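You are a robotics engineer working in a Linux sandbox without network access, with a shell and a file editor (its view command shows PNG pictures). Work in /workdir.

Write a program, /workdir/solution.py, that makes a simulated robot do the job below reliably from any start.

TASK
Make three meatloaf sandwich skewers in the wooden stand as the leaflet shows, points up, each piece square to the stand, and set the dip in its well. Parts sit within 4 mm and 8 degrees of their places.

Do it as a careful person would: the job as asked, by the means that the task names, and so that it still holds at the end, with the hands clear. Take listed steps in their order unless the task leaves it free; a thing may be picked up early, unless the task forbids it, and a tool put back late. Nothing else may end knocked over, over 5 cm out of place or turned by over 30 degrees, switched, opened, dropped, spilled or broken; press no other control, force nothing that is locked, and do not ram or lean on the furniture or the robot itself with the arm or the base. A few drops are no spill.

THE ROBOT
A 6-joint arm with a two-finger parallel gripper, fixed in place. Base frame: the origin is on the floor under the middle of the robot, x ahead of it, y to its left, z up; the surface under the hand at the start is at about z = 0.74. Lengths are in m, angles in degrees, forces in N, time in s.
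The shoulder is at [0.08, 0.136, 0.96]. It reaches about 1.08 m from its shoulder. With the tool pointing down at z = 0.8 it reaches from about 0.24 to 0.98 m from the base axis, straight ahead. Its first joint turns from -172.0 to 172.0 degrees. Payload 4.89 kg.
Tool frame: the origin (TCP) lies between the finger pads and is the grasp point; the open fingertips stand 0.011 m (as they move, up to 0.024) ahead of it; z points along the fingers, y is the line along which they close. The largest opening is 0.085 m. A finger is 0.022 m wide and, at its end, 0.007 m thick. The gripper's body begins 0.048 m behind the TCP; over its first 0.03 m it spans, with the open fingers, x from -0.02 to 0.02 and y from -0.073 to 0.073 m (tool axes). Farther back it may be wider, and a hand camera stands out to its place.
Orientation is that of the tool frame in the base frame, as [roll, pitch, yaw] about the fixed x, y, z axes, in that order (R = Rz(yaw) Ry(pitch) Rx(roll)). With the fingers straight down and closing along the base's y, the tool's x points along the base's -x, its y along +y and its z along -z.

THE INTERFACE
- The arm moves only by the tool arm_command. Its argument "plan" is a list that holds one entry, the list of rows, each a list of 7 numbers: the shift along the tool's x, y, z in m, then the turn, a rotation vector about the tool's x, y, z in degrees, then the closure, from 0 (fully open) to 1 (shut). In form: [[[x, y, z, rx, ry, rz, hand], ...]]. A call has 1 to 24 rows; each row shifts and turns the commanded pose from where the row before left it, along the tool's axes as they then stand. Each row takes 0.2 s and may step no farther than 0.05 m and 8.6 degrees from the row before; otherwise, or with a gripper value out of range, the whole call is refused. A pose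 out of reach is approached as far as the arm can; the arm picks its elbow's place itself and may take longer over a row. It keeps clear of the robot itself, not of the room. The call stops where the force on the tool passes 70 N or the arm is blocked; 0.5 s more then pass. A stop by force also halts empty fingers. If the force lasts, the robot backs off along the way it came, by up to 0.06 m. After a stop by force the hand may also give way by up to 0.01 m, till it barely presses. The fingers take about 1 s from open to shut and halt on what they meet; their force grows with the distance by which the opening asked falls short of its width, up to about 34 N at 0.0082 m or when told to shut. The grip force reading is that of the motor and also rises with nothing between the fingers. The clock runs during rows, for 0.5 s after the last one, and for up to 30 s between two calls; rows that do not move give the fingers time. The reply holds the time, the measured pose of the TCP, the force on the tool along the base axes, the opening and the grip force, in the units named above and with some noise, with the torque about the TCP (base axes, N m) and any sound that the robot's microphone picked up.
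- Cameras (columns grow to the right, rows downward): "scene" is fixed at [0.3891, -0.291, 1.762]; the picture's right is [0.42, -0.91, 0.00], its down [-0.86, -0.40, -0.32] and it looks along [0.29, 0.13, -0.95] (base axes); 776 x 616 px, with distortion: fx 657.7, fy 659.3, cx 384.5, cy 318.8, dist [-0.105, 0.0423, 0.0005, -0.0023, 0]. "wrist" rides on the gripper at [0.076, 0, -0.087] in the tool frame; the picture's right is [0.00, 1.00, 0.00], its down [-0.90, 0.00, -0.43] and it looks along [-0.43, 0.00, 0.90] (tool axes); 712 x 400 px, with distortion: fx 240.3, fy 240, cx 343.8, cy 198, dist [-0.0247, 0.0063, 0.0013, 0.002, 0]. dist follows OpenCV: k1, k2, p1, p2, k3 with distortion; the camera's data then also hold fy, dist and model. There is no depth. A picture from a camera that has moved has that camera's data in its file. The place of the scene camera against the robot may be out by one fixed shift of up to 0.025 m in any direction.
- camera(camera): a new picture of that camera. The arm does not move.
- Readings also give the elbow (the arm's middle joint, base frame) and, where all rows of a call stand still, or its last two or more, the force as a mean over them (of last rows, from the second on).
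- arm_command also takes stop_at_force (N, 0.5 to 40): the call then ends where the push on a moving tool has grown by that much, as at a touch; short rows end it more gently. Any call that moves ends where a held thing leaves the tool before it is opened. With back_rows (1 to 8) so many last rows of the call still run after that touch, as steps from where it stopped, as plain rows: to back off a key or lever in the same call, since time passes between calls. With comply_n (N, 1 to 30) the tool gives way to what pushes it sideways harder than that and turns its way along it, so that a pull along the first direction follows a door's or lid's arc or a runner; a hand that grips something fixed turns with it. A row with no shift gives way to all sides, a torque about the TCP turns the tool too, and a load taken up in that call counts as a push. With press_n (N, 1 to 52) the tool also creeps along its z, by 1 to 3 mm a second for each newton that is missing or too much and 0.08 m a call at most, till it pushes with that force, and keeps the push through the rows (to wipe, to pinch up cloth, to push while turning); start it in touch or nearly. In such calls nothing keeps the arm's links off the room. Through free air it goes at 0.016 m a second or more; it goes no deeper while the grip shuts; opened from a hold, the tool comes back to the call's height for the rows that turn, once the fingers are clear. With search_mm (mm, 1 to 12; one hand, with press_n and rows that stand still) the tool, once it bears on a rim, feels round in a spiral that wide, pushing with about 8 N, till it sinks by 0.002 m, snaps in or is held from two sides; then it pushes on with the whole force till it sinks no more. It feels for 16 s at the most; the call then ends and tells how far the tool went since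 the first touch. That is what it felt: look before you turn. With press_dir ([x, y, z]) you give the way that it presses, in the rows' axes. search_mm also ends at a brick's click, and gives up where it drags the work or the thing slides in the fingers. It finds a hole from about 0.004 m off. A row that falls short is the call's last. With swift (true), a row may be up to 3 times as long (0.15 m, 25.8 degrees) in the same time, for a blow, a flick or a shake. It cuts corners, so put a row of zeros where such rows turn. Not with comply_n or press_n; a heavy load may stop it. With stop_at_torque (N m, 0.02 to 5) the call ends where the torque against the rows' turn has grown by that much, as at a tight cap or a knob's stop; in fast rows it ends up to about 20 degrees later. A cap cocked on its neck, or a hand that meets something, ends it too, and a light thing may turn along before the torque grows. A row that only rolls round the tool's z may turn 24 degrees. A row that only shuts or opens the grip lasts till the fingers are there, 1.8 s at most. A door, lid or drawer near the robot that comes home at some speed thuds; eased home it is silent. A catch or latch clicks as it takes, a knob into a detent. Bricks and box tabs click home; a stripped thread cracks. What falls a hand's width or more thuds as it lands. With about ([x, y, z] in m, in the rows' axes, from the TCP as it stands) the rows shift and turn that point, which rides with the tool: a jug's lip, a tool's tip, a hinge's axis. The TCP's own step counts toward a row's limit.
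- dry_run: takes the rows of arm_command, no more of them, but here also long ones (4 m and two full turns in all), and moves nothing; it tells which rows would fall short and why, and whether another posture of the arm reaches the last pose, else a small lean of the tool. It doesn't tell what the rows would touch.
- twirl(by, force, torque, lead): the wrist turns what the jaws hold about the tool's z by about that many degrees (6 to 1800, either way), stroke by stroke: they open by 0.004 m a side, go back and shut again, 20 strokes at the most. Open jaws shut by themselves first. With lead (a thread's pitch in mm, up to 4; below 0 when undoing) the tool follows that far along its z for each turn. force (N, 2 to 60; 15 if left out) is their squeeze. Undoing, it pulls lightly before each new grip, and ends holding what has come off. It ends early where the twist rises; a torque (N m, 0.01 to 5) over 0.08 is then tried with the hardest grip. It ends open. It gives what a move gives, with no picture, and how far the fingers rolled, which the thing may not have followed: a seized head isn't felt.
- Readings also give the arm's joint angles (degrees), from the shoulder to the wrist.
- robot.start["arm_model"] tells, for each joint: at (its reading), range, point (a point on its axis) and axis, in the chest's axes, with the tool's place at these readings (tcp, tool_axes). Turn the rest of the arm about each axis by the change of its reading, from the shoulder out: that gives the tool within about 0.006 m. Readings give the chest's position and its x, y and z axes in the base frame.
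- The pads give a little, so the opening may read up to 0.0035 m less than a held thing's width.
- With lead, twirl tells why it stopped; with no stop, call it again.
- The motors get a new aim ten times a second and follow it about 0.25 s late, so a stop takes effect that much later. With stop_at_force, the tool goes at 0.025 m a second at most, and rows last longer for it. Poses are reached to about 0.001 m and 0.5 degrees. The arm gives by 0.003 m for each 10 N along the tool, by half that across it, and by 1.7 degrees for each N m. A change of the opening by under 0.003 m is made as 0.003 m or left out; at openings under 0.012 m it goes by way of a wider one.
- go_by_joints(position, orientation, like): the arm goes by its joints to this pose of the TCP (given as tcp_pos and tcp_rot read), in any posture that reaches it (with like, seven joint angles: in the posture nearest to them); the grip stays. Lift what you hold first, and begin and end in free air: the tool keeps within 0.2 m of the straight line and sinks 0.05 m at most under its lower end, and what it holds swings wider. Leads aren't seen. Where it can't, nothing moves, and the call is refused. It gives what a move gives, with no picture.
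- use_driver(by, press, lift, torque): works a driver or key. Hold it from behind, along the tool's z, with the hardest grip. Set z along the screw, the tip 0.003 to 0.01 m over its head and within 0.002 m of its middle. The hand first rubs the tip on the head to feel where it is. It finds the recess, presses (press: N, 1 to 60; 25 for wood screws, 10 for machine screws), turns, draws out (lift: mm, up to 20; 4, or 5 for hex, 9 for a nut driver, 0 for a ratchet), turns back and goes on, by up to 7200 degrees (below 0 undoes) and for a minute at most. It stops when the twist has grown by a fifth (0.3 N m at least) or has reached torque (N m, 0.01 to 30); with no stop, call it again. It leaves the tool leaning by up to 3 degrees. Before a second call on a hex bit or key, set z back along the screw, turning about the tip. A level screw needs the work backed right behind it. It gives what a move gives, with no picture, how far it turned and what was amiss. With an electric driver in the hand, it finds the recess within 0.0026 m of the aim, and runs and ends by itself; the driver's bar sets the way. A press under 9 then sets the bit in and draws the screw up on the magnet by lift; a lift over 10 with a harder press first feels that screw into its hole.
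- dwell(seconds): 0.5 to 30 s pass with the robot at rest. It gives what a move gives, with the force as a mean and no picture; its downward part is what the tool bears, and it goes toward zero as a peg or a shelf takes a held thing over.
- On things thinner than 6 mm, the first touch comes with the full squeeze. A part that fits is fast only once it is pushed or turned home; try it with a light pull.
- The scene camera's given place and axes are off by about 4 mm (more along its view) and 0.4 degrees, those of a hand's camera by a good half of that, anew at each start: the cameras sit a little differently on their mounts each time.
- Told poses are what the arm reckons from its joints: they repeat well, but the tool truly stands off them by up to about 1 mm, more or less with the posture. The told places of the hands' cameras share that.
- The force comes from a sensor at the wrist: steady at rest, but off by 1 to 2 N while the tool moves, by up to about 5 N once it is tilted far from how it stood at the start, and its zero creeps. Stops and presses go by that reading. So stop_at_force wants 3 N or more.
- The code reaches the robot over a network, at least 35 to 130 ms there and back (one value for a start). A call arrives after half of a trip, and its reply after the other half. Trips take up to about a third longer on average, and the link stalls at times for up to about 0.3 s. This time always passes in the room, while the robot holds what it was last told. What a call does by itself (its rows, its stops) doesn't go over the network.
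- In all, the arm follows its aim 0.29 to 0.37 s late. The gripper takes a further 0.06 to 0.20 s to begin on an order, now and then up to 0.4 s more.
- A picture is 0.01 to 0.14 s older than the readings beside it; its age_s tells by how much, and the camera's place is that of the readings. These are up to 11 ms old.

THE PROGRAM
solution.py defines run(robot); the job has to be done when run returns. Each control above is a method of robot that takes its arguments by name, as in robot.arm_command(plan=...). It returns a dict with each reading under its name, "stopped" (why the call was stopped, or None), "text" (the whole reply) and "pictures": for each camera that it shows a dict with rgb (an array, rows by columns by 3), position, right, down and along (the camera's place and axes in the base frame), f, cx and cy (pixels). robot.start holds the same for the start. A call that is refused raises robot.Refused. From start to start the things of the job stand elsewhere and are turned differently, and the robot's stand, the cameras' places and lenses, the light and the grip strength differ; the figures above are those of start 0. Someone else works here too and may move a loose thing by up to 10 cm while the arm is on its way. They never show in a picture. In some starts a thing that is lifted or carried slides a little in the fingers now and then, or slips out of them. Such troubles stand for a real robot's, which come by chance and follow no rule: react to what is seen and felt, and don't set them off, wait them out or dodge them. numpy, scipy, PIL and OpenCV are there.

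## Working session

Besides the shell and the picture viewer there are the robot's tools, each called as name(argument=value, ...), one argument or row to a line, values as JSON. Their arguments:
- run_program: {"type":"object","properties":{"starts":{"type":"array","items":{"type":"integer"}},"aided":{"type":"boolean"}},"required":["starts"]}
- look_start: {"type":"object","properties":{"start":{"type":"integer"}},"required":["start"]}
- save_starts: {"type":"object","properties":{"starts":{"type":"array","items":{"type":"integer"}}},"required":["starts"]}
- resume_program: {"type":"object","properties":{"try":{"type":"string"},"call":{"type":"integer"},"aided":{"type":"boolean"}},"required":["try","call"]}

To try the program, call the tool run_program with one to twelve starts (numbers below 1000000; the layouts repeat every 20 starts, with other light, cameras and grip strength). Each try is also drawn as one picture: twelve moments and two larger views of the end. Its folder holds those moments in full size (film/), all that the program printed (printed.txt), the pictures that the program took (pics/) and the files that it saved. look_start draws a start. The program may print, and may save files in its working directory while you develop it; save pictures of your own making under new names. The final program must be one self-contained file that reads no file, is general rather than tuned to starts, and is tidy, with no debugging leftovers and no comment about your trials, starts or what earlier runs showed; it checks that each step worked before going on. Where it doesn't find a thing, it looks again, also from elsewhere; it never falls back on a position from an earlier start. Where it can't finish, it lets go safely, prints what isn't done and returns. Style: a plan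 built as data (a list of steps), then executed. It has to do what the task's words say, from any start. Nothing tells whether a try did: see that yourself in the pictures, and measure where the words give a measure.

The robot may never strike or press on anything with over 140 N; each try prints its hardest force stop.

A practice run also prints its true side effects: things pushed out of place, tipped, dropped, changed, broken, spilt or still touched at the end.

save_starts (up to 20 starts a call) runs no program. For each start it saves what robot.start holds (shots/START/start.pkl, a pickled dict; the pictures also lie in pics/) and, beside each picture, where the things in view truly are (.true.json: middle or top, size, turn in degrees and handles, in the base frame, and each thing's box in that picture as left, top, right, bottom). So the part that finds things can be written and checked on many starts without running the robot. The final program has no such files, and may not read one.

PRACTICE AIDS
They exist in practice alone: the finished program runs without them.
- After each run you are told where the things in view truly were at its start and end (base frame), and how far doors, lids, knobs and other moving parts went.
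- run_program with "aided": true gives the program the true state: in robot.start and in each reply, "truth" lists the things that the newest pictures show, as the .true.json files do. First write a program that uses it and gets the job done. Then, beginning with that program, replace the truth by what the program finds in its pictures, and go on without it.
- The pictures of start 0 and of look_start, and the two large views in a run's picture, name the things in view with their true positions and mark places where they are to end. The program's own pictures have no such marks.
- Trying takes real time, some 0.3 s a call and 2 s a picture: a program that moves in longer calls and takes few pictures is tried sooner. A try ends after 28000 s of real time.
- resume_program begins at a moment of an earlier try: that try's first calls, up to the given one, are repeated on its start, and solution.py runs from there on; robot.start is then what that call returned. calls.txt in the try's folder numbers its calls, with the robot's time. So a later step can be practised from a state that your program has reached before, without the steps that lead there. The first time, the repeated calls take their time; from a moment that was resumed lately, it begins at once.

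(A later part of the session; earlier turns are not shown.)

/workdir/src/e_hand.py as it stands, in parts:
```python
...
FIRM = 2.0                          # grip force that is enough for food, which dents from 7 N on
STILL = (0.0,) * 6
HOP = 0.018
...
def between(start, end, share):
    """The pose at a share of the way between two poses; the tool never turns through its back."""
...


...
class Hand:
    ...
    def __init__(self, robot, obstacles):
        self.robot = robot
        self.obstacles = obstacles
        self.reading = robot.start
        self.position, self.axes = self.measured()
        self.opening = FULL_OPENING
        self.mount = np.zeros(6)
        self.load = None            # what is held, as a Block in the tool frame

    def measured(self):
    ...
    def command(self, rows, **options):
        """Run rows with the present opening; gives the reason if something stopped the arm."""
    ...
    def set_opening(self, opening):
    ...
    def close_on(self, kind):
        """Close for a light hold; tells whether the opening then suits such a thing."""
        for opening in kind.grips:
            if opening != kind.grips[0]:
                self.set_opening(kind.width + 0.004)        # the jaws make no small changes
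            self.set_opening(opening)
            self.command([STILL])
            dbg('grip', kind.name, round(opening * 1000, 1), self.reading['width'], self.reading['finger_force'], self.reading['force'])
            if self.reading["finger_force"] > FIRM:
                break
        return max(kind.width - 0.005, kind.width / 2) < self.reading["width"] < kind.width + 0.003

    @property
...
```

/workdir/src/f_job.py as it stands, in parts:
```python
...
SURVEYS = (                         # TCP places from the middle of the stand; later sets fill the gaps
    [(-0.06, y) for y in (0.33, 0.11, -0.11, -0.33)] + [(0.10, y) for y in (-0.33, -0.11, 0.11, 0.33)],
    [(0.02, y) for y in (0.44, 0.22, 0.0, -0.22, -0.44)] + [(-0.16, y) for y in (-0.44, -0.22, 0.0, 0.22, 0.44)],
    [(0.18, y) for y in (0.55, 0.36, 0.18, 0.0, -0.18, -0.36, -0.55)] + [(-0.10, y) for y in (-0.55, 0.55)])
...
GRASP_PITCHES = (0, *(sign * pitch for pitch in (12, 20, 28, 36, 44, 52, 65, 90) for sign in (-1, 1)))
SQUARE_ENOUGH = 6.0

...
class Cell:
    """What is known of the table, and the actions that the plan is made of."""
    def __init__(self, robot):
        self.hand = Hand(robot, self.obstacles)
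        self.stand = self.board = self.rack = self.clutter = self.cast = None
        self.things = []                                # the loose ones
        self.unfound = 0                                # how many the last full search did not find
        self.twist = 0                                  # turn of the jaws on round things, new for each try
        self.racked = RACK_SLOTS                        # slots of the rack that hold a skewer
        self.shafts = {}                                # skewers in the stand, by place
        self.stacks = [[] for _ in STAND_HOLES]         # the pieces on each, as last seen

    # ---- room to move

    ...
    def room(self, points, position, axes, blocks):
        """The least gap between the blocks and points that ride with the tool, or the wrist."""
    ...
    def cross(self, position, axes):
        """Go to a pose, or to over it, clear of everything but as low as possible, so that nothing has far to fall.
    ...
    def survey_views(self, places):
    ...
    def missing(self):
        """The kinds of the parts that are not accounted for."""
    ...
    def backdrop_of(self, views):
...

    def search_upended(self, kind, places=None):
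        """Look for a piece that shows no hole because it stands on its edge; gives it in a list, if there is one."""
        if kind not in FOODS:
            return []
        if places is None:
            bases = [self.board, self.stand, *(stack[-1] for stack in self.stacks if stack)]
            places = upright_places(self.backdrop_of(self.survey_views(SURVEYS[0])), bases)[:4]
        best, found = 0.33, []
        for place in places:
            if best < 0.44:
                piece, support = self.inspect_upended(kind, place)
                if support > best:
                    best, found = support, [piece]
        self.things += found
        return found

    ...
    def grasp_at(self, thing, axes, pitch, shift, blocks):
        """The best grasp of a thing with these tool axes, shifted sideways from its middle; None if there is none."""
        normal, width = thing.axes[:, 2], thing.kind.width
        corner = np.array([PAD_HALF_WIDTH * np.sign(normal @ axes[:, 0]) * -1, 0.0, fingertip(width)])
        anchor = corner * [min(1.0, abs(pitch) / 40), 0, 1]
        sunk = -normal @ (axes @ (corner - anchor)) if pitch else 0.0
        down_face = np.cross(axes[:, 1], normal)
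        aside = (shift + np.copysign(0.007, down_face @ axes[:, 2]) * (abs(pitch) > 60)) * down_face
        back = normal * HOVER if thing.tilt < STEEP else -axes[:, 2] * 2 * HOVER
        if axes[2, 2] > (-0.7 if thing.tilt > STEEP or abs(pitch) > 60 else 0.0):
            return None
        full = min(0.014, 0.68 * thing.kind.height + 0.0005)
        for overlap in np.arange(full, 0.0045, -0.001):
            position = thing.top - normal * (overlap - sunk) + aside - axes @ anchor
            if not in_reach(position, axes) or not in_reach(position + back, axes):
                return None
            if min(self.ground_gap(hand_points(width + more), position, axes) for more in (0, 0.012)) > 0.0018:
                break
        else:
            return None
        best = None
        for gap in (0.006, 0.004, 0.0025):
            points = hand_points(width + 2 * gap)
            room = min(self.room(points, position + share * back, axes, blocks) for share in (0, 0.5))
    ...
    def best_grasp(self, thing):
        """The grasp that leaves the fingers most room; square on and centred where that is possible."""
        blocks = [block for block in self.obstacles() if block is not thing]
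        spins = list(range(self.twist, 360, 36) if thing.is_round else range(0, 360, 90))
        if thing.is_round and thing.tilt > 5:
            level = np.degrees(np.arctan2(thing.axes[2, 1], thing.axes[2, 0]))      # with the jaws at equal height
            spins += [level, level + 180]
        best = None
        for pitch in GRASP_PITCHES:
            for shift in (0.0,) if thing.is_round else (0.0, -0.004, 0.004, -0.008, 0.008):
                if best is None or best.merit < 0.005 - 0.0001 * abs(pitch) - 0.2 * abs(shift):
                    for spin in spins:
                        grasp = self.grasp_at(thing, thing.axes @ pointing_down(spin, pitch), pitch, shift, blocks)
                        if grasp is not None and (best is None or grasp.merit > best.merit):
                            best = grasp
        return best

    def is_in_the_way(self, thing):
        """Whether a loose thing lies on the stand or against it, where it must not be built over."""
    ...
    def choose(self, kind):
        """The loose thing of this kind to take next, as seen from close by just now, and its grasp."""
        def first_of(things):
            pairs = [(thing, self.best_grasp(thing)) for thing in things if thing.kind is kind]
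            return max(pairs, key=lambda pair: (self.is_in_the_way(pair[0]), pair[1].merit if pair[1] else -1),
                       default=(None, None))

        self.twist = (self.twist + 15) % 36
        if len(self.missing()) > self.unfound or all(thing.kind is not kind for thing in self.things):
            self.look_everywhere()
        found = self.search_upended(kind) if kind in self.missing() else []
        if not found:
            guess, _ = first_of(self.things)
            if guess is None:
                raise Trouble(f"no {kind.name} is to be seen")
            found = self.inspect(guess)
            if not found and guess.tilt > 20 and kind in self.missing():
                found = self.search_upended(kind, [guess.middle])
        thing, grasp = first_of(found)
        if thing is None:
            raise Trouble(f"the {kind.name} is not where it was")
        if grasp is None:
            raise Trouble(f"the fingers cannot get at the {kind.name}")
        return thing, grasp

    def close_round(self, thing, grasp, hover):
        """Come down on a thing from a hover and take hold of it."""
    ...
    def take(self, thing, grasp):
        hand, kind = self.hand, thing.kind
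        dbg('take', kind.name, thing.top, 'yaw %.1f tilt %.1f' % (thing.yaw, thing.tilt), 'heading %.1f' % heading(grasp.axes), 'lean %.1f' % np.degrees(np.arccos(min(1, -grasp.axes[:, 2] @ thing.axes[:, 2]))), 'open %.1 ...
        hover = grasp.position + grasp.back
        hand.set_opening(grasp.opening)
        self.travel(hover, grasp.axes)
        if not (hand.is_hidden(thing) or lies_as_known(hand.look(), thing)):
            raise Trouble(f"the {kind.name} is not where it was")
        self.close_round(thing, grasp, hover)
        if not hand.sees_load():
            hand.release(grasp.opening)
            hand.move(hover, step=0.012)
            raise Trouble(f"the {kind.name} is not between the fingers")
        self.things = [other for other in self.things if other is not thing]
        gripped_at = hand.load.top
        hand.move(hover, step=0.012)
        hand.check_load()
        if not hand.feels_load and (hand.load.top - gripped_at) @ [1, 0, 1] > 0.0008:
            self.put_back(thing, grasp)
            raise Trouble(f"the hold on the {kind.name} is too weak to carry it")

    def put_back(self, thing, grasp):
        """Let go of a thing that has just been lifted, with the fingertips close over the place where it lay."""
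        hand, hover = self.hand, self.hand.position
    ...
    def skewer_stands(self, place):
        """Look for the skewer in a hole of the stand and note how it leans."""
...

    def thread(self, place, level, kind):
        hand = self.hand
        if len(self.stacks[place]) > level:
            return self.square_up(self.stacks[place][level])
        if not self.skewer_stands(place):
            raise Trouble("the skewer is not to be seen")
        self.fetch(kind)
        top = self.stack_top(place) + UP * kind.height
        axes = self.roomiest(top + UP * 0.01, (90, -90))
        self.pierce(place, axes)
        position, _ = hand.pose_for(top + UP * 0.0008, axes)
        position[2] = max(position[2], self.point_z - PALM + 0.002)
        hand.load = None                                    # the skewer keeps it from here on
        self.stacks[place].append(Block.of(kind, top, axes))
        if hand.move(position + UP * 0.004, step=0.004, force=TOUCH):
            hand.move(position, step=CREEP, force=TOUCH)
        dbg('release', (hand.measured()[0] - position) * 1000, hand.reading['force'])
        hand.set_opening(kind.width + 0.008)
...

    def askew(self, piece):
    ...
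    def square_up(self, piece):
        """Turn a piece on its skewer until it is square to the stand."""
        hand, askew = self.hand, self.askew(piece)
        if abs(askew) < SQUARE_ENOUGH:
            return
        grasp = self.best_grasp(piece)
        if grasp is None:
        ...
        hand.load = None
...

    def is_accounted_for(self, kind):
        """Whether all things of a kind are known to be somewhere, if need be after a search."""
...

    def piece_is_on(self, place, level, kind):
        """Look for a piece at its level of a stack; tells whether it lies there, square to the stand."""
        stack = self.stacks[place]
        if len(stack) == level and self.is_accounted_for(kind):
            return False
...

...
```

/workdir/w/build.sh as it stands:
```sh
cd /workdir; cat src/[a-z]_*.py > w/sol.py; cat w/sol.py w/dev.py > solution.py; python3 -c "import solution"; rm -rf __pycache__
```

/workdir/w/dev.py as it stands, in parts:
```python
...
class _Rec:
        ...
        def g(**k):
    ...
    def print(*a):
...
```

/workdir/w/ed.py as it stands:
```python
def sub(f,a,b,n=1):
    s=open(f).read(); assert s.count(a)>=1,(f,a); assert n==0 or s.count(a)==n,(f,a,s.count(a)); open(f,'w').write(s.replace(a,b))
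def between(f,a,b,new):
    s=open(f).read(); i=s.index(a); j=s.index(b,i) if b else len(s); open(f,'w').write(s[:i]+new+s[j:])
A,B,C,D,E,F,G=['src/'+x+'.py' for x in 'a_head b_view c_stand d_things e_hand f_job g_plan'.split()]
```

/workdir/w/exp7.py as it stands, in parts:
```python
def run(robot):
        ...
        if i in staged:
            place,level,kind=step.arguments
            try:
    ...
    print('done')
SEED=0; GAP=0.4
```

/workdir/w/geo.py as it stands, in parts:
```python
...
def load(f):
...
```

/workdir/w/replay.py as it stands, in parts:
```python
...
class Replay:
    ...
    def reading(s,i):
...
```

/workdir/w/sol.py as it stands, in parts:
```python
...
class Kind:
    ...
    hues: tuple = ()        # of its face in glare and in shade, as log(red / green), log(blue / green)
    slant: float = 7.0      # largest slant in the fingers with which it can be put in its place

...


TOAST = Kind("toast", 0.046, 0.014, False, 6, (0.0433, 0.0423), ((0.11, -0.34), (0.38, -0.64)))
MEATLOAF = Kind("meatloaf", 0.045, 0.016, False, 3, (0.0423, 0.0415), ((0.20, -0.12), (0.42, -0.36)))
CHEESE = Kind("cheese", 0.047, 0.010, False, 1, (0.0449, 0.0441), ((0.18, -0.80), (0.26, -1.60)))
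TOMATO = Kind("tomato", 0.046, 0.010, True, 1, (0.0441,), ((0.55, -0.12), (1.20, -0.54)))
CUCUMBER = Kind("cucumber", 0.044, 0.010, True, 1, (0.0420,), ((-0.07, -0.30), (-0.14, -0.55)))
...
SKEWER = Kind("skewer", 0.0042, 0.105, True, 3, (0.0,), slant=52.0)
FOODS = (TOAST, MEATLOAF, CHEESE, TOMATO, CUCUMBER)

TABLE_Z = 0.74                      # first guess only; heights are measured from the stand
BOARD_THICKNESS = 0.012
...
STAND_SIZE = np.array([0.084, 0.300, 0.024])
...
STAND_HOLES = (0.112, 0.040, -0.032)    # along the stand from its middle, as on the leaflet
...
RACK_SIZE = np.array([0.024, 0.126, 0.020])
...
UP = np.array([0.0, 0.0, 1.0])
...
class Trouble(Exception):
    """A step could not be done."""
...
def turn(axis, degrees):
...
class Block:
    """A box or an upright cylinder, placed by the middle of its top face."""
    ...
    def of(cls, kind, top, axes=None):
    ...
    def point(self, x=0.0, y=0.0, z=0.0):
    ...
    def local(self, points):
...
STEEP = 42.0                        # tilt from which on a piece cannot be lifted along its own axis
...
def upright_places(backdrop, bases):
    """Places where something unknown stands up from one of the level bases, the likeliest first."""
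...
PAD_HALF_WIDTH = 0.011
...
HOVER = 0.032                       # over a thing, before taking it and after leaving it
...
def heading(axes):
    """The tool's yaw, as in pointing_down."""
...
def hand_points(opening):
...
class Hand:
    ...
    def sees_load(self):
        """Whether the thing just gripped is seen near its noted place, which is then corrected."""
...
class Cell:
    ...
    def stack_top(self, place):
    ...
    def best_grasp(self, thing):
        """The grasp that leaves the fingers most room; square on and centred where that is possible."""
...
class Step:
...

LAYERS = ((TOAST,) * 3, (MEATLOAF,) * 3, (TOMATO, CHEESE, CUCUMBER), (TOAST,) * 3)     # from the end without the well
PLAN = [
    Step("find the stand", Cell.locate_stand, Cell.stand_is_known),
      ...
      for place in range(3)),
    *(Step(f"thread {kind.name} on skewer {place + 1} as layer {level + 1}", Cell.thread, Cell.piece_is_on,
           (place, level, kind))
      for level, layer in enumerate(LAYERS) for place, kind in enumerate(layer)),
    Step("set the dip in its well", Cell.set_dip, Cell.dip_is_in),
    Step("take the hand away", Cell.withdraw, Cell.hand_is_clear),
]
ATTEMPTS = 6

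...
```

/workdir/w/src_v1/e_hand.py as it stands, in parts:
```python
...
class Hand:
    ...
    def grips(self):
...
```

```bash
cd /workdir && python3 - <<'E'
import pickle,numpy as np,cv2
rows=pickle.load(open('w/holds.pkl','rb'))
rows=[r for r in rows if r[0]>'014']
for kind,ask in (('meatloaf',42.3),('toast',43.3),('cheese',44.9),('cucumber',42.0)):
    R=[r for r in rows if r[1]==kind and r[2]==ask and r[5]>2]
    print(kind,len(R))
    for w in sorted({round(r[3],1) for r in R}):
        Q=[r for r in R if round(r[3],1)==w]
        if len(Q)>1: print('  w',w,len(Q),'f',np.percentile([q[4] for q in Q],[0,50,100]).round(1),'sk',np.percentile([q[6] for q in Q],[0,50,100]).round(0),'pre-width err',np.percentile([q[8]-q[7] for q in Q],[0,50,100]).round(1))
R=[r for r in rows if r[1]=='meatloaf' and r[2]==42.3 and r[5]>2]
runs=sorted({r[0] for r in R})
for run in runs[-22:]:
    print(run,'sk %.0f'%[r[6] for r in R if r[0]==run][0],*[k[0]+':'+','.join('%.1f'%r[4] for r in rows if r[0]==run and r[1]==k and r[5]>2) for k in ('meatloaf','toast','cheese','cucumber')])
E
```

```text
meatloaf 234
  w 43.1 2 f [4.  4.2 4.3] sk [36. 36. 36.] pre-width err [0.6 0.6 0.6]
  w 43.5 12 f [5.6 6.  8. ] sk [23. 36. 36.] pre-width err [-1.3  0.6  0.6]
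  w 43.6 2 f [5.6 5.6 5.6] sk [21. 26. 31.] pre-width err [-0.2  0.2  0.6]
  w 43.7 14 f [5.1 5.9 7.6] sk [25. 27. 38.] pre-width err [-0.3  0.4  0.7]
  w 43.9 66 f [0.1 4.4 6.2] sk [17. 21. 38.] pre-width err [-1.6  0.2  1.4]
  w 44.0 42 f [0.  4.6 6. ] sk [18. 34. 40.] pre-width err [-1.4  0.6  1.4]
  w 44.1 48 f [0.1 4.5 5.8] sk [17. 25. 39.] pre-width err [-0.4  0.5  1.3]
  w 44.3 13 f [2.5 2.8 3.7] sk [17. 17. 17.] pre-width err [-0.1  0.2  1.3]
  w 44.4 18 f [0.  3.5 7. ] sk [17. 23. 30.] pre-width err [-0.3  0.6  1.1]
  w 44.5 12 f [2.8 3.4 4.8] sk [17. 21. 34.] pre-width err [-0.4 -0.2  0.8]
  w 44.8 2 f [4.4 4.6 4.8] sk [25. 25. 25.] pre-width err [0.  0.4 0.7]
  w 44.9 2 f [3.5 3.7 3.9] sk [21. 24. 27.] pre-width err [-0.2  0.1  0.3]
toast 409
  w 43.9 2 f [2.3 4.3 6.3] sk [27. 33. 38.] pre-width err [0.4 0.4 0.5]
  w 44.3 10 f [4.4 4.7 4.9] sk [21. 21. 39.] pre-width err [-1.5  0.1  0.7]
  w 44.4 61 f [0.  4.6 6.3] sk [18. 30. 40.] pre-width err [-1.6  0.1  1.2]
  w 44.5 44 f [0.8 4.6 6.1] sk [19. 36. 39.] pre-width err [-0.5  0.1  1.3]
  w 44.6 26 f [3.  3.6 5.2] sk [17. 21. 21.] pre-width err [-1.5  0.   1. ]
  w 44.7 34 f [2.8 3.6 5. ] sk [19. 19. 39.] pre-width err [-1.6  0.5  1.2]
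  w 44.8 72 f [2.6 3.7 5. ] sk [18. 25. 40.] pre-width err [-1.6  0.4  0.9]
  w 44.9 123 f [0.  3.8 4.9] sk [17. 27. 38.] pre-width err [-1.2  0.4  1.1]
  w 45.0 4 f [4.  4.3 5.1] sk [39. 39. 39.] pre-width err [0.  0.3 0.3]
  w 45.1 7 f [2.6 2.8 3.2] sk [17. 19. 24.] pre-width err [-0.4  0.4  0.8]
  w 45.2 9 f [2.4 2.8 3.6] sk [21. 21. 27.] pre-width err [-0.5 -0.4  0.4]
  w 45.4 13 f [2.2 2.8 5.6] sk [17. 17. 21.] pre-width err [-0.4  0.3  0.7]
cheese 73
  w 46.2 4 f [3. 4. 5.] sk [21. 32. 34.] pre-width err [0.2 0.4 0.8]
  w 46.3 6 f [3.2 3.8 5. ] sk [17. 19. 38.] pre-width err [-0.2  0.   0.5]
  w 46.4 41 f [0.1 4.3 6. ] sk [17. 23. 40.] pre-width err [-0.3  0.2  1.5]
  w 46.5 12 f [2.8 4.2 7. ] sk [19. 27. 39.] pre-width err [-0.2  0.1  1.5]
  w 46.7 2 f [0.  1.8 3.5] sk [21. 25. 28.] pre-width err [-0.3 -0.1  0.1]
  w 46.8 3 f [2.4 2.7 3.2] sk [17. 21. 24.] pre-width err [-0.3  0.   0.5]
  w 46.9 3 f [3.2 3.7 4. ] sk [17. 20. 21.] pre-width err [-0.2  0.2  0.7]
cucumber 69
  w 42.1 3 f [1.1 1.2 1.2] sk [27. 27. 38.] pre-width err [-0.9  0.4  0.4]
  w 42.3 5 f [0.1 1.4 5.4] sk [27. 27. 31.] pre-width err [-1.3 -0.1  0.4]
  w 42.8 14 f [0.6 1.9 6.6] sk [21. 28. 39.] pre-width err [-1.5 -0.9  0.4]
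  w 42.9 3 f [0.9 1.2 1.8] sk [18. 19. 28.] pre-width err [-0.9 -0.9 -0.8]
  w 43.2 13 f [1.4 3.8 5.4] sk [17. 27. 39.] pre-width err [-1.3 -0.8  0.8]
  w 43.3 4 f [1.8 2.4 2.8] sk [17. 23. 28.] pre-width err [-0.6 -0.1  0.6]
  w 43.5 5 f [2.8 3.4 4. ] sk [19. 19. 31.] pre-width err [-0.8 -0.5  0.4]
  w 43.6 9 f [2.  3.8 4.6] sk [17. 27. 40.] pre-width err [-0.9 -0.8 -0.7]
  w 43.7 8 f [2.7 3.2 4.3] sk [20. 30. 37.] pre-width err [-0.9 -0.7 -0.6]
  w 43.9 2 f [2.7 2.8 3. ] sk [17. 18. 19.] pre-width err [-0.9 -0.9 -0.8]
025_start83 sk 39 m:5.3,4.6,4.6 t:5.1,4.5,4.8,4.1,4.0,4.5 c:5.1 c:1.3
025_start86 sk 24 m:3.5,4.5,3.7,3.2 t:4.0,3.5,3.0,2.9,3.0,2.7 c:2.4 c:2.1
025_start88 sk 34 m:4.7,0.1,4.8,4.8 t:4.5,4.2,4.1,5.0,4.1,3.7,3.6 c:5.3 c:3.9
025_start91 sk 21 m:2.8,4.0,3.0 t:3.6,3.1,3.0,3.1,2.5,2.6,3.7 c:3.5,2.8 c:2.8
026_start70 sk 21 m:3.8,4.8,3.5 t:3.8,3.0,3.5,3.8,2.9,4.0 c:3.0 c:1.2
026_start71 sk 21 m:5.6,4.7,5.2 t:3.7,4.8,3.6,3.8,4.3,4.5,3.8 c:3.8,5.9 c:4.8
026_start74 sk 25 m:3.2,5.6,4.4 t:4.0,3.7,3.5,3.9,3.1,3.0 c:3.3 c:3.0
026_start81 sk 19 m:3.3,4.9,4.4 t:3.5,3.1,4.2,3.5,3.2,3.0 c:3.2 c:2.0
028_start60 sk 17 m:3.6,2.8,3.5,2.8 t:3.5,2.4,4.7,3.0,3.2,3.0,2.5 c:2.7 c:
028_start65 sk 27 m:5.8,3.9,6.2,4.2,5.7,4.5,7.0,6.2,4.6 t:4.4,3.1,4.2,3.7,0.1,4.5,3.5,2.6,3.8,4.2,3.5,3.6,5.1 c: c:1.1,1.2,2.1,4.9,1.1
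028_start67 sk 19 m:4.8,5.0,4.8,3.6,4.2,4.5 t:3.8,0.1,4.6,3.0,4.5,3.2,4.4,2.8,4.3,3.0 c: c:3.5
028_start69 sk 23 m:6.0,5.8,5.3 t:4.2,5.0,3.5,5.2,3.4,4.2,3.6 c:3.6,6.0,4.1,6.0 c:
029_start60 sk 17 m:3.0,3.6,2.8,3.7,2.5,3.1 t:3.8,2.5,3.3 c: c:
029_start65 sk 27 m:6.1,4.0,5.1,6.2,4.7 t:4.5,3.5,2.3,3.8,5.5,3.7 c:6.6 c:2.8,1.4
029_start67 sk 19 m:4.8,5.0,4.8 t:3.6,4.5,3.1 c: c:
029_start68 sk 36 m:4.3,5.2,8.1,5.3,7.8,4.8 t:4.8,4.4,4.8,2.8,4.4,5.8,4.9,4.5,6.1,4.3 c:5.1 c:0.6
030_start60 sk 17 m:2.7,3.7,2.7,3.2,2.7 t:3.4,2.5,2.2,3.4,3.4,2.8,4.4,3.3,2.5 c:3.6 c:2.0
030_start63 sk 21 m:3.0,4.8,4.5,3.2 t:3.8,2.9,2.8,3.5,0.1,3.2,4.2,3.1,2.8 c:0.1,4.3 c:1.8
030_start65 sk 27 m:6.5,4.2,5.3,3.9,6.0 t:4.5,3.6,5.0,3.7,4.5,4.9,3.8,4.4,3.9 c:7.0 c:1.5,0.1,1.1
030_start67 sk 19 m:3.6,4.1,4.6,5.0,4.3 t:3.8,4.4,3.0,4.2,3.1,4.2,3.4,3.7 c:3.4 c:4.0,3.4
030_start68 sk 36 m:5.9,5.7,6.3,5.0,7.4 t:4.8,4.2,1.1,2.5 c:5.5 c:1.3
030_start71 sk 21 m:3.8,4.6,5.3,4.5,5.2 t:3.7,4.5,3.7,5.0,4.9,4.6,5.5,4.5,3.4,5.2 c:3.5,5.8,5.4,0.1,3.1 c:0.8
```

```bash
cd /workdir && python3 - <<'E'
import pickle,numpy as np
rows=pickle.load(open('w/holds.pkl','rb'))
for kind,ask in (('meatloaf',42.3),('toast',43.3),('cheese',44.9),('cucumber',42.0),('tomato',44.1)):
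    R=np.array([(r[4],r[6],r[3]) for r in rows if r[1]==kind and r[2]==ask and r[5]>2 and r[4]>(0.5 if kind in('cucumber','tomato') else 2) and r[6]>10])
    f,sk,w=R.T
    best=min(((np.std(np.log(f*(c+8.2/sk))),c) for c in np.arange(0,3,0.02)))
    c=best[1]; d=f*(c+8.2/sk)
    print(kind,len(f),'c %.2f'%c,'logstd %.2f vs %.2f'%(best[0],np.std(np.log(f))),'deficit pct',np.percentile(d,[0,2,10,50,90,98,100]).round(2))
    for lo,hi in ((16,19.5),(19.5,23),(23,29),(29,35),(35,41)):
        m=(sk>lo)&(sk<=hi)
        if m.any(): print('    sk',lo,hi,m.sum(),np.percentile(f[m],[0,10,50,90,100]).round(1))
E
```

```text
meatloaf 248 c 0.60 logstd 0.19 vs 0.21 deficit pct [2.68 2.9  3.19 3.97 5.23 6.14 6.67]
    sk 16 19.5 56 [2.5 2.8 4.  4.8 5.4]
    sk 19.5 23 36 [2.8 3.1 4.  5.2 5.6]
    sk 23 29 57 [3.2 3.6 4.6 6.  7. ]
    sk 29 35 45 [3.6 3.8 4.4 5.6 7.3]
    sk 35 41 54 [3.8 4.1 4.8 6.  8. ]
toast 427 c 0.46 logstd 0.16 vs 0.20 deficit pct [1.76 2.16 2.53 3.04 3.8  4.17 4.7 ]
    sk 16 19.5 92 [2.2 2.8 3.5 4.3 4.6]
    sk 19.5 23 72 [2.4 2.8 3.6 4.8 5.6]
    sk 23 29 90 [2.3 3.1 3.7 4.9 5.4]
    sk 29 35 84 [3.2 3.6 4.1 4.7 6.3]
    sk 35 41 89 [2.6 4.2 4.6 5.4 6.3]
cheese 71 c 0.32 logstd 0.22 vs 0.25 deficit pct [1.58 1.95 2.07 2.68 4.04 4.27 4.55]
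    sk 16 19.5 12 [2.7 2.8 3.4 4.  4.1]
    sk 19.5 23 16 [2.8 3.  3.6 5.8 6. ]
    sk 23 29 15 [2.4 3.2 3.6 6.4 7. ]
    sk 29 35 14 [3.4 3.7 4.6 5.2 7.7]
    sk 35 41 14 [4.4 4.9 5.2 5.7 6.2]
cucumber 68 c 0.78 logstd 0.53 vs 0.54 deficit pct [0.61 0.98 1.26 3.15 5.02 5.76 6.61]
    sk 16 19.5 13 [0.9 1.4 2.7 4.  4.3]
    sk 19.5 23 10 [0.8 1.2 2.7 3.9 4.8]
    sk 23 29 19 [1.  1.1 2.1 4.9 5.4]
    sk 29 35 13 [1.8 2.  3.4 3.9 5.4]
    sk 35 41 13 [0.6 1.2 3.7 4.9 6.6]
tomato 73 c 2.90 logstd 0.20 vs 0.20 deficit pct [1.82 2.47 2.83 3.44 4.34 5.59 5.97]
    sk 16 19.5 13 [0.8 0.9 1.  1.3 1.3]
    sk 19.5 23 15 [0.6 0.9 1.1 1.3 1.4]
    sk 23 29 13 [0.8 1.  1.  1.2 1.2]
    sk 29 35 17 [0.9 0.9 1.2 1.6 1.9]
    sk 35 41 15 [0.8 0.8 1.  1.4 1.8]
```

```bash
cd /workdir && python3 - <<'E'
import sys; sys.path.insert(0,'w')
from ed import *
sub(A,'''    slant: float = 7.0 ''','''    ease: float = 0.0       # how much wider those openings are for a hand twice as strong as the weakest
    slant: float = 7.0 ''')
sub(A,'(0.0433, 0.0423), ((0.11, -0.34), (0.38, -0.64)))','(0.0433, 0.0426), ((0.11, -0.34), (0.38, -0.64)), 0.0003)')
sub(A,'(0.0423, 0.0415), ((0.20, -0.12), (0.42, -0.36)))','(0.0425, 0.0420), ((0.20, -0.12), (0.42, -0.36)), 0.0006)')
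sub(A,'(0.0449, 0.0441), ((0.18, -0.80), (0.26, -1.60)))','(0.0450, 0.0445), ((0.18, -0.80), (0.26, -1.60)), 0.0005)')
sub(E,'''STILL = (0.0,) * 6''','''WEAKEST = 18.0                      # grip force of a weak hand that is told to shut
STILL = (0.0,) * 6''')
sub(E,'''        self.mount = np.zeros(6)
''','''        self.mount = np.zeros(6)
        self.strength = 2 * WEAKEST
''')
between(E,'        for opening in kind.grips:','            self.command([STILL])\n            dbg','''        for grip in kind.grips:
            if grip != kind.grips[0]:
                self.set_opening(kind.width + 0.004)        # the jaws make no small changes
            self.set_opening(grip + 2 * kind.ease * (1 - WEAKEST / self.strength))
''')
sub(E,"round(opening * 1000, 1), self.reading['width'], self.reading['finger_force'], self.reading['force'])","round(self.opening * 1000, 1), self.reading['width'], self.reading['finger_force'], self.reading['force'])")
sub(E,'''                break
        return max(kind.width''','''                break
        if self.opening == 0:
            self.strength = max(WEAKEST, self.reading["finger_force"])
        return max(kind.width''')
E
grep -n "feels_load" -A2 src/e_hand.py | head -5; python3 - <<'E'
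import pickle,numpy as np
rows=pickle.load(open('w/holds.pkl','rb'))
for kind,ask in (('meatloaf',42.3),('toast',43.3),('cheese',44.9)):
    R=np.array([(r[4],r[6],r[3]-ask) for r in rows if r[1]==kind and r[2]==ask and r[5]>2 and r[4]>2 and r[6]>10])
    for lo,hi in ((16,23),(23,31),(31,41)):
        m=(R[:,1]>lo)&(R[:,1]<=hi); print(kind,lo,hi,np.percentile(R[m,2],[0,10,50,90]).round(1))
E
```

```text
198:    def feels_load(self):
199-        return self.reading["width"] > self.opening + 0.0006 and self.reading["finger_force"] > FIRM
200-
--
211:        if self.load is not None and not self.feels_load and (self.load.kind is SKEWER or self.sight_load() is None):
meatloaf 16 23 [1.3 1.6 1.8 2.2]
meatloaf 23 31 [1.2 1.4 1.7 2.1]
meatloaf 31 41 [0.8 1.2 1.7 1.8]
toast 16 23 [1.  1.1 1.5 1.9]
toast 23 31 [0.6 1.1 1.5 1.6]
toast 31 41 [-0.2  1.1  1.2  1.6]
cheese 16 23 [1.3 1.4 1.5 1.9]
cheese 23 31 [1.1 1.5 1.5 1.6]
cheese 31 41 [1.3 1.4 1.5 1.6]
```

```bash
cd /workdir && python3 - <<'E'
import sys; sys.path.insert(0,'w')
from ed import *
sub(E,'self.strength = 2 * WEAKEST','self.strength = WEAKEST')
sub(E,'''        if self.opening == 0:
            self.strength = max(WEAKEST, self.reading["finger_force"])
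''','''        self.strength = max(self.strength, self.reading["finger_force"])
''')
# recipe next to the parts
sub(A,'''FOODS = (TOAST, MEATLOAF, CHEESE, TOMATO, CUCUMBER)
''','''FOODS = (TOAST, MEATLOAF, CHEESE, TOMATO, CUCUMBER)
LAYERS = ((TOAST,) * 3, (MEATLOAF,) * 3, (TOMATO, CHEESE, CUCUMBER), (TOAST,) * 3)     # from the end without the well
''')
between(G,'LAYERS = ','PLAN = [','')
sub(G,'''Cell.thread, Cell.piece_is_on,
           (place, level, kind))
''','''Cell.thread, Cell.piece_is_on,
           (place, level))
''')
sub(G,'''    Step("take the hand away"''','''    *(Step(f"see that skewer {place + 1} is still complete", Cell.thread, Cell.piece_is_on, (place, len(LAYERS) - 1))
      for place in range(3)),
    Step("take the hand away"''')
sub(G,'ATTEMPTS = 6','ATTEMPTS = 8')
sub(F,'''        self.stacks = [[] for _ in STAND_HOLES]         # the pieces on each, as last seen
''','''        self.stacks = [[] for _ in STAND_HOLES]         # the pieces on each, as last seen
        self.shaken = False                             # whether the hand has been among the stacks since then
''')
between(F,'    def thread(self, place, level, kind):','        if not self.skewer_stands(place):','''    def thread(self, place, level):
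        """Bring a stack one piece nearer to a level, unless its top piece has to be turned square first."""
        stack = self.stacks[place]
        if self.shaken and not any(map(self.is_in_the_way, self.things)):
            self.review_stacks()
        if stack and abs(self.askew(stack[-1])) >= SQUARE_ENOUGH:
            self.square_up(stack[-1])
        elif len(stack) <= level:
            self.add_piece(place, LAYERS[len(stack)][place])

    def review_stacks(self):
        """Look at the top of each stack and strike off the pieces that have come off their skewer."""
        for place, stack in enumerate(self.stacks):
            for level in reversed(range(len(stack))):
                if self.piece_is_on(place, level) or len(stack) > level:
                    break
        self.shaken = False

    def add_piece(self, place, kind):
        hand = self.hand
''')
sub(F,'''        if abs(askew) < SQUARE_ENOUGH:
            return
''','')
sub(F,'''    def piece_is_on(self, place, level, kind):''','''    def piece_is_on(self, place, level):''')
sub(F,'''        stack = self.stacks[place]
        if len(stack) == level and self.is_accounted_for(kind):''','''        stack, kind = self.stacks[place], LAYERS[level][place]
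        if len(stack) < level or (len(stack) == level and self.is_accounted_for(kind)):''')
sub(F,'''        self.close_round(thing, grasp, hover)
        if not hand.sees_load():''','''        clears_stand = kind in FOODS and self.is_in_the_way(thing)
        self.shaken |= clears_stand
        self.close_round(thing, grasp, hover)
        if not hand.sees_load():''')
sub(F,'''is too weak to carry it")
''','''is too weak to carry it")
        if clears_stand:
            raise Trouble(f"the {kind.name} had to be cleared off the stand first")
''')
# search
between(F,'    def search_upended','        best, found = 0.33','''    def search_upended(self, kind, likely=()):
        """Look for a piece that shows no hole because it stands on its edge; gives it in a list, if there is one."""
        if kind not in FOODS or kind not in self.missing():
            return []
        bases = [self.board, self.stand, *(stack[-1] for stack in self.stacks if stack)]
        places = [*likely, *upright_places(self.backdrop_of(self.survey_views(SURVEYS[0])), bases)[:4]]
''')
sub(F,'found = self.search_upended(kind) if kind in self.missing() else []','found = self.search_upended(kind)')
sub(F,'if not found and guess.tilt > 20 and kind in self.missing():','if not found and (guess.tilt > 20 or self.is_in_the_way(guess)):')
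# steep grasps
between(F,'        down_face = np.cross(axes[:, 1], normal)','        back = normal * HOVER','''        down_face = np.cross(axes[:, 1], normal)
        edge_on = abs(pitch) > 60
        aside = shift * down_face
        if edge_on:
            aside = np.copysign(0.007, down_face @ axes[:, 2]) * down_face - (shift + 0.005) * normal
''')
sub(F,'thing.tilt > STEEP or abs(pitch) > 60 else','thing.tilt > STEEP or edge_on else')
sub(F,'''        else:
            return None
        best = None
        for gap in''','''        else:
            return None
        if thing.tilt > STEEP and self.room(hand_points(width), position, axes, blocks) < 0.0005:
            return None
        best = None
        for gap in''')
sub(F,'''            for shift in (0.0,) if thing.is_round else (0.0, -0.004, 0.004, -0.008, 0.008):
''','''            for shift in EDGE_SHIFTS if abs(pitch) > 60 else (0.0,) if thing.is_round else SIDE_SHIFTS:
''')
sub(F,'SQUARE_ENOUGH = 6.0','''SIDE_SHIFTS = (0.0, -0.004, 0.004, -0.008, 0.008)
EDGE_SHIFTS = (0.0, *(sign * 0.001 * step for step in range(1, 8) for sign in (-1, 1)))    # across a piece on its edge
SQUARE_ENOUGH = 6.0''')
E
sed -i 's/place,level,kind=step.arguments/place,level=step.arguments; kind=LAYERS[level][place]/' w/exp7.py
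sh w/build.sh; awk '/def grasp_at/,/def is_in_the_way/' src/f_job.py
```

```text
    def grasp_at(self, thing, axes, pitch, shift, blocks):
        """The best grasp of a thing with these tool axes, shifted sideways from its middle; None if there is none."""
        normal, width = thing.axes[:, 2], thing.kind.width
        corner = np.array([PAD_HALF_WIDTH * np.sign(normal @ axes[:, 0]) * -1, 0.0, fingertip(width)])
        anchor = corner * [min(1.0, abs(pitch) / 40), 0, 1]
        sunk = -normal @ (axes @ (corner - anchor)) if pitch else 0.0
        down_face = np.cross(axes[:, 1], normal)
        edge_on = abs(pitch) > 60
        aside = shift * down_face
        if edge_on:
            aside = np.copysign(0.007, down_face @ axes[:, 2]) * down_face - (shift + 0.005) * normal
        back = normal * HOVER if thing.tilt < STEEP else -axes[:, 2] * 2 * HOVER
        if axes[2, 2] > (-0.7 if thing.tilt > STEEP or edge_on else 0.0):
            return None
        full = min(0.014, 0.68 * thing.kind.height + 0.0005)
        for overlap in np.arange(full, 0.0045, -0.001):
            position = thing.top - normal * (overlap - sunk) + aside - axes @ anchor
            if not in_reach(position, axes) or not in_reach(position + back, axes):
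                return None
            if min(self.ground_gap(hand_points(width + more), position, axes) for more in (0, 0.012)) > 0.0018:
                break
        else:
            return None
        if thing.tilt > STEEP and self.room(hand_points(width), position, axes, blocks) < 0.0005:
            return None
        best = None
        for gap in (0.006, 0.004, 0.0025):
            points = hand_points(width + 2 * gap)
            room = min(self.room(points, position + share * back, axes, blocks) for share in (0, 0.5))
            merit = (min(gap, room) - 0.6 * (full - overlap)
                     - 0.0001 * abs(pitch) - 0.2 * abs(shift) - 4e-6 * abs(heading(axes)))
            if room > 0.0005 and (best is None or merit > best.merit):
                best = Grasp(position, axes, width + 2 * gap, merit, back)
            if room > gap:
                break
        return best

    def best_grasp(self, thing):
        """The grasp that leaves the fingers most room; square on and centred where that is possible."""
        blocks = [block for block in self.obstacles() if block is not thing]
        spins = list(range(self.twist, 360, 36) if thing.is_round else range(0, 360, 90))
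        if thing.is_round and thing.tilt > 5:
            level = np.degrees(np.arctan2(thing.axes[2, 1], thing.axes[2, 0]))      # with the jaws at equal height
            spins += [level, level + 180]
        best = None
        for pitch in GRASP_PITCHES:
            for shift in EDGE_SHIFTS if abs(pitch) > 60 else (0.0,) if thing.is_round else SIDE_SHIFTS:
                if best is None or best.merit < 0.005 - 0.0001 * abs(pitch) - 0.2 * abs(shift):
                    for spin in spins:
                        grasp = self.grasp_at(thing, thing.axes @ pointing_down(spin, pitch), pitch, shift, blocks)
                        if grasp is not None and (best is None or grasp.merit > best.merit):
                            best = grasp
        return best

    def is_in_the_way(self, thing):
```

```bash
cd /workdir && python3 - <<'E'
import sys; sys.path.insert(0,'w')
from ed import *
between(F,'EDGE_SHIFTS = ','SQUARE_ENOUGH','''EDGE_SHIFTS = sorted(0.001 * np.arange(-4, 9), key=abs)     # across a piece that stands on its edge
''')
E
sh w/build.sh; cat > w/t_gap.py <<'E'
import sys,time; sys.path.insert(0,'w')
from sol import *
import sol
class Cl:
    table_z=0.74
    def distance(s,p): return np.ones(len(p))
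class R: start=dict(tcp_pos=[.5,0,1],tcp_rot=[180,0,180])
for kind,xyz,tilt,az,levels in ((CUCUMBER,(9,7.5,22.4),87,90,(3,3,2)),(TOAST,(-9,81,23),90,90,(4,4,3)),(TOAST,(1,3,23),90,84,(3,3,3)),(TOMATO,(-9,-3,24),70,90,(2,2,2)),(TOAST,(14,-2,36),61,90,(4,4,3)),(TOAST,(81,39,-2),52,0,(1,0,0)),(MEATLOAF,(-55,40,-1),90,0,(2,1,1))):
    c=Cell(R); c.clutter=Cl()
    c.stand=Block(np.array([.61,-.1,.776]),np.eye(3),STAND_SIZE); c.board=Block(np.array([.61,-.1,.752]),np.eye(3),np.array([.3,.8,.012])); c.rack=Block(np.array([.71,-.08,.772]),np.eye(3),RACK_SIZE)
    c.racked=[]; c.shafts={0:0,1:0,2:0}
    for p,n in enumerate(levels):
        for l in range(n): c.stacks[p].append(Block.of(LAYERS[l][p],c.stack_top(p)+UP*LAYERS[l][p].height))
    ax=turn('z',az)@turn('y',tilt); t=Block.of(kind,c.stand.point(*np.array(xyz)/1e3)+ax[:,2]*kind.height/2,ax); c.things=[t]
    t0=time.time(); g=c.best_grasp(t)
    print(kind.name,xyz,tilt,None if g is None else (np.round(c.stand.local(g.position)*1e3,1),np.round(g.axes[:,2],2),round(heading(g.axes)),g.opening,round(g.merit*1e3,1)),'%.1fs'%(time.time()-t0))
E
python3 w/t_gap.py
```

```text
cucumber (9, 7.5, 22.4) 87 (array([ 9. ,  3.4, 36.8]), array([ 0.  ,  0.05, -1.  ]), 90, 0.055999999999999994, np.float64(-8.9)) 1.2s
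toast (-9, 81, 23) 90 None 0.3s
toast (1, 3, 23) 90 None 0.3s
tomato (-9, -3, 24) 70 (array([-9. ,  5.3, 35.2]), array([-0.  , -0.09, -1.  ]), 90, 0.051, np.float64(-5.2)) 0.8s
toast (14, -2, 36) 61 (array([14. ,  2.1, 47. ]), array([ 0.  ,  0.07, -1.  ]), 90, 0.057999999999999996, np.float64(-5.4)) 0.4s
toast (81, 39, -2) 52 (array([87.6, 39. , 22. ]), array([-0.14,  0.  , -0.99]), 0, 0.057999999999999996, np.float64(-0.4)) 0.1s
meatloaf (-55, 40, -1) 90 (array([-58.4,  40. ,  13.5]), array([ 0.,  0., -1.]), 0, 0.056999999999999995, np.float64(-4.8)) 0.1s
```

```bash
cd /workdir && python3 - <<'E'
import sys; sys.path.insert(0,'w')
from ed import *
between(F,'EDGE_SHIFTS = ','SQUARE_ENOUGH','''EDGE_SHIFTS = sorted(0.001 * np.arange(-7, 8), key=abs)     # across a piece that stands on its edge
''')
between(F,'        edge_on = abs(pitch) > 60','        for overlap in np.arange(full','''        full = min(0.014, 0.68 * thing.kind.height + 0.0005)
        edge_on = abs(pitch) > 60
        aside = shift * down_face
        if edge_on:
            across = shift + PAD_HALF_WIDTH + thing.kind.height / 2 - full
            aside = np.copysign(0.007, down_face @ axes[:, 2]) * down_face - across * normal
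        back = normal * HOVER if thing.tilt < STEEP else -axes[:, 2] * 2 * HOVER
        if axes[2, 2] > (-0.7 if thing.tilt > STEEP or edge_on else 0.0):
            return None
''')
sub(F,'''        if thing.tilt > STEEP and self.room(hand_points(width), position, axes, blocks) < 0.0005:
            return None
''','''        pinch = max(0.0, 0.001 - self.room(hand_points(width), position, axes, blocks)) if thing.tilt > STEEP else 0.0
''')
sub(F,'merit = (min(gap, room) - 0.6 * (full - overlap)\n','merit = (min(gap, room) - 0.6 * (full - overlap) - 3 * pinch\n')
E
sh w/build.sh; python3 w/t_gap.py; sed -i 's/SEED=0; GAP=0.4/SEED=0; GAP=0.4/' w/exp7.py; cat w/sol.py w/exp7.py w/dev.py > solution.py
```

```text
cucumber (9, 7.5, 22.4) 87 (array([ 9. ,  3.7, 36.8]), array([ 0.  ,  0.05, -1.  ]), 90, 0.055999999999999994, np.float64(-8.4)) 3.3s
toast (-9, 81, 23) 90 (array([-9. , 76. , 37.3]), array([ 0., -0., -1.]), -90, 0.057999999999999996, np.float64(-11.9)) 1.1s
toast (1, 3, 23) 90 (array([ 1. ,  3. , 37.3]), array([ 0.,  0., -1.]), 84, 0.057999999999999996, np.float64(-8.7)) 0.9s
tomato (-9, -3, 24) 70 (array([-9. ,  4.7, 35. ]), array([ 0.  , -0.09, -1.  ]), -90, 0.057999999999999996, np.float64(-5.9)) 2.6s
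toast (14, -2, 36) 61 (array([14. ,  2.1, 47.1]), array([ 0.  ,  0.07, -1.  ]), 90, 0.057999999999999996, np.float64(-5.2)) 1.2s
toast (81, 39, -2) 52 (array([87.6, 39. , 22. ]), array([-0.14,  0.  , -0.99]), 0, 0.057999999999999996, np.float64(-0.4)) 0.2s
meatloaf (-55, 40, -1) 90 (array([-58. ,  40. ,  13.5]), array([ 0.,  0., -1.]), 0, 0.056999999999999995, np.float64(-4.6)) 0.3s
```

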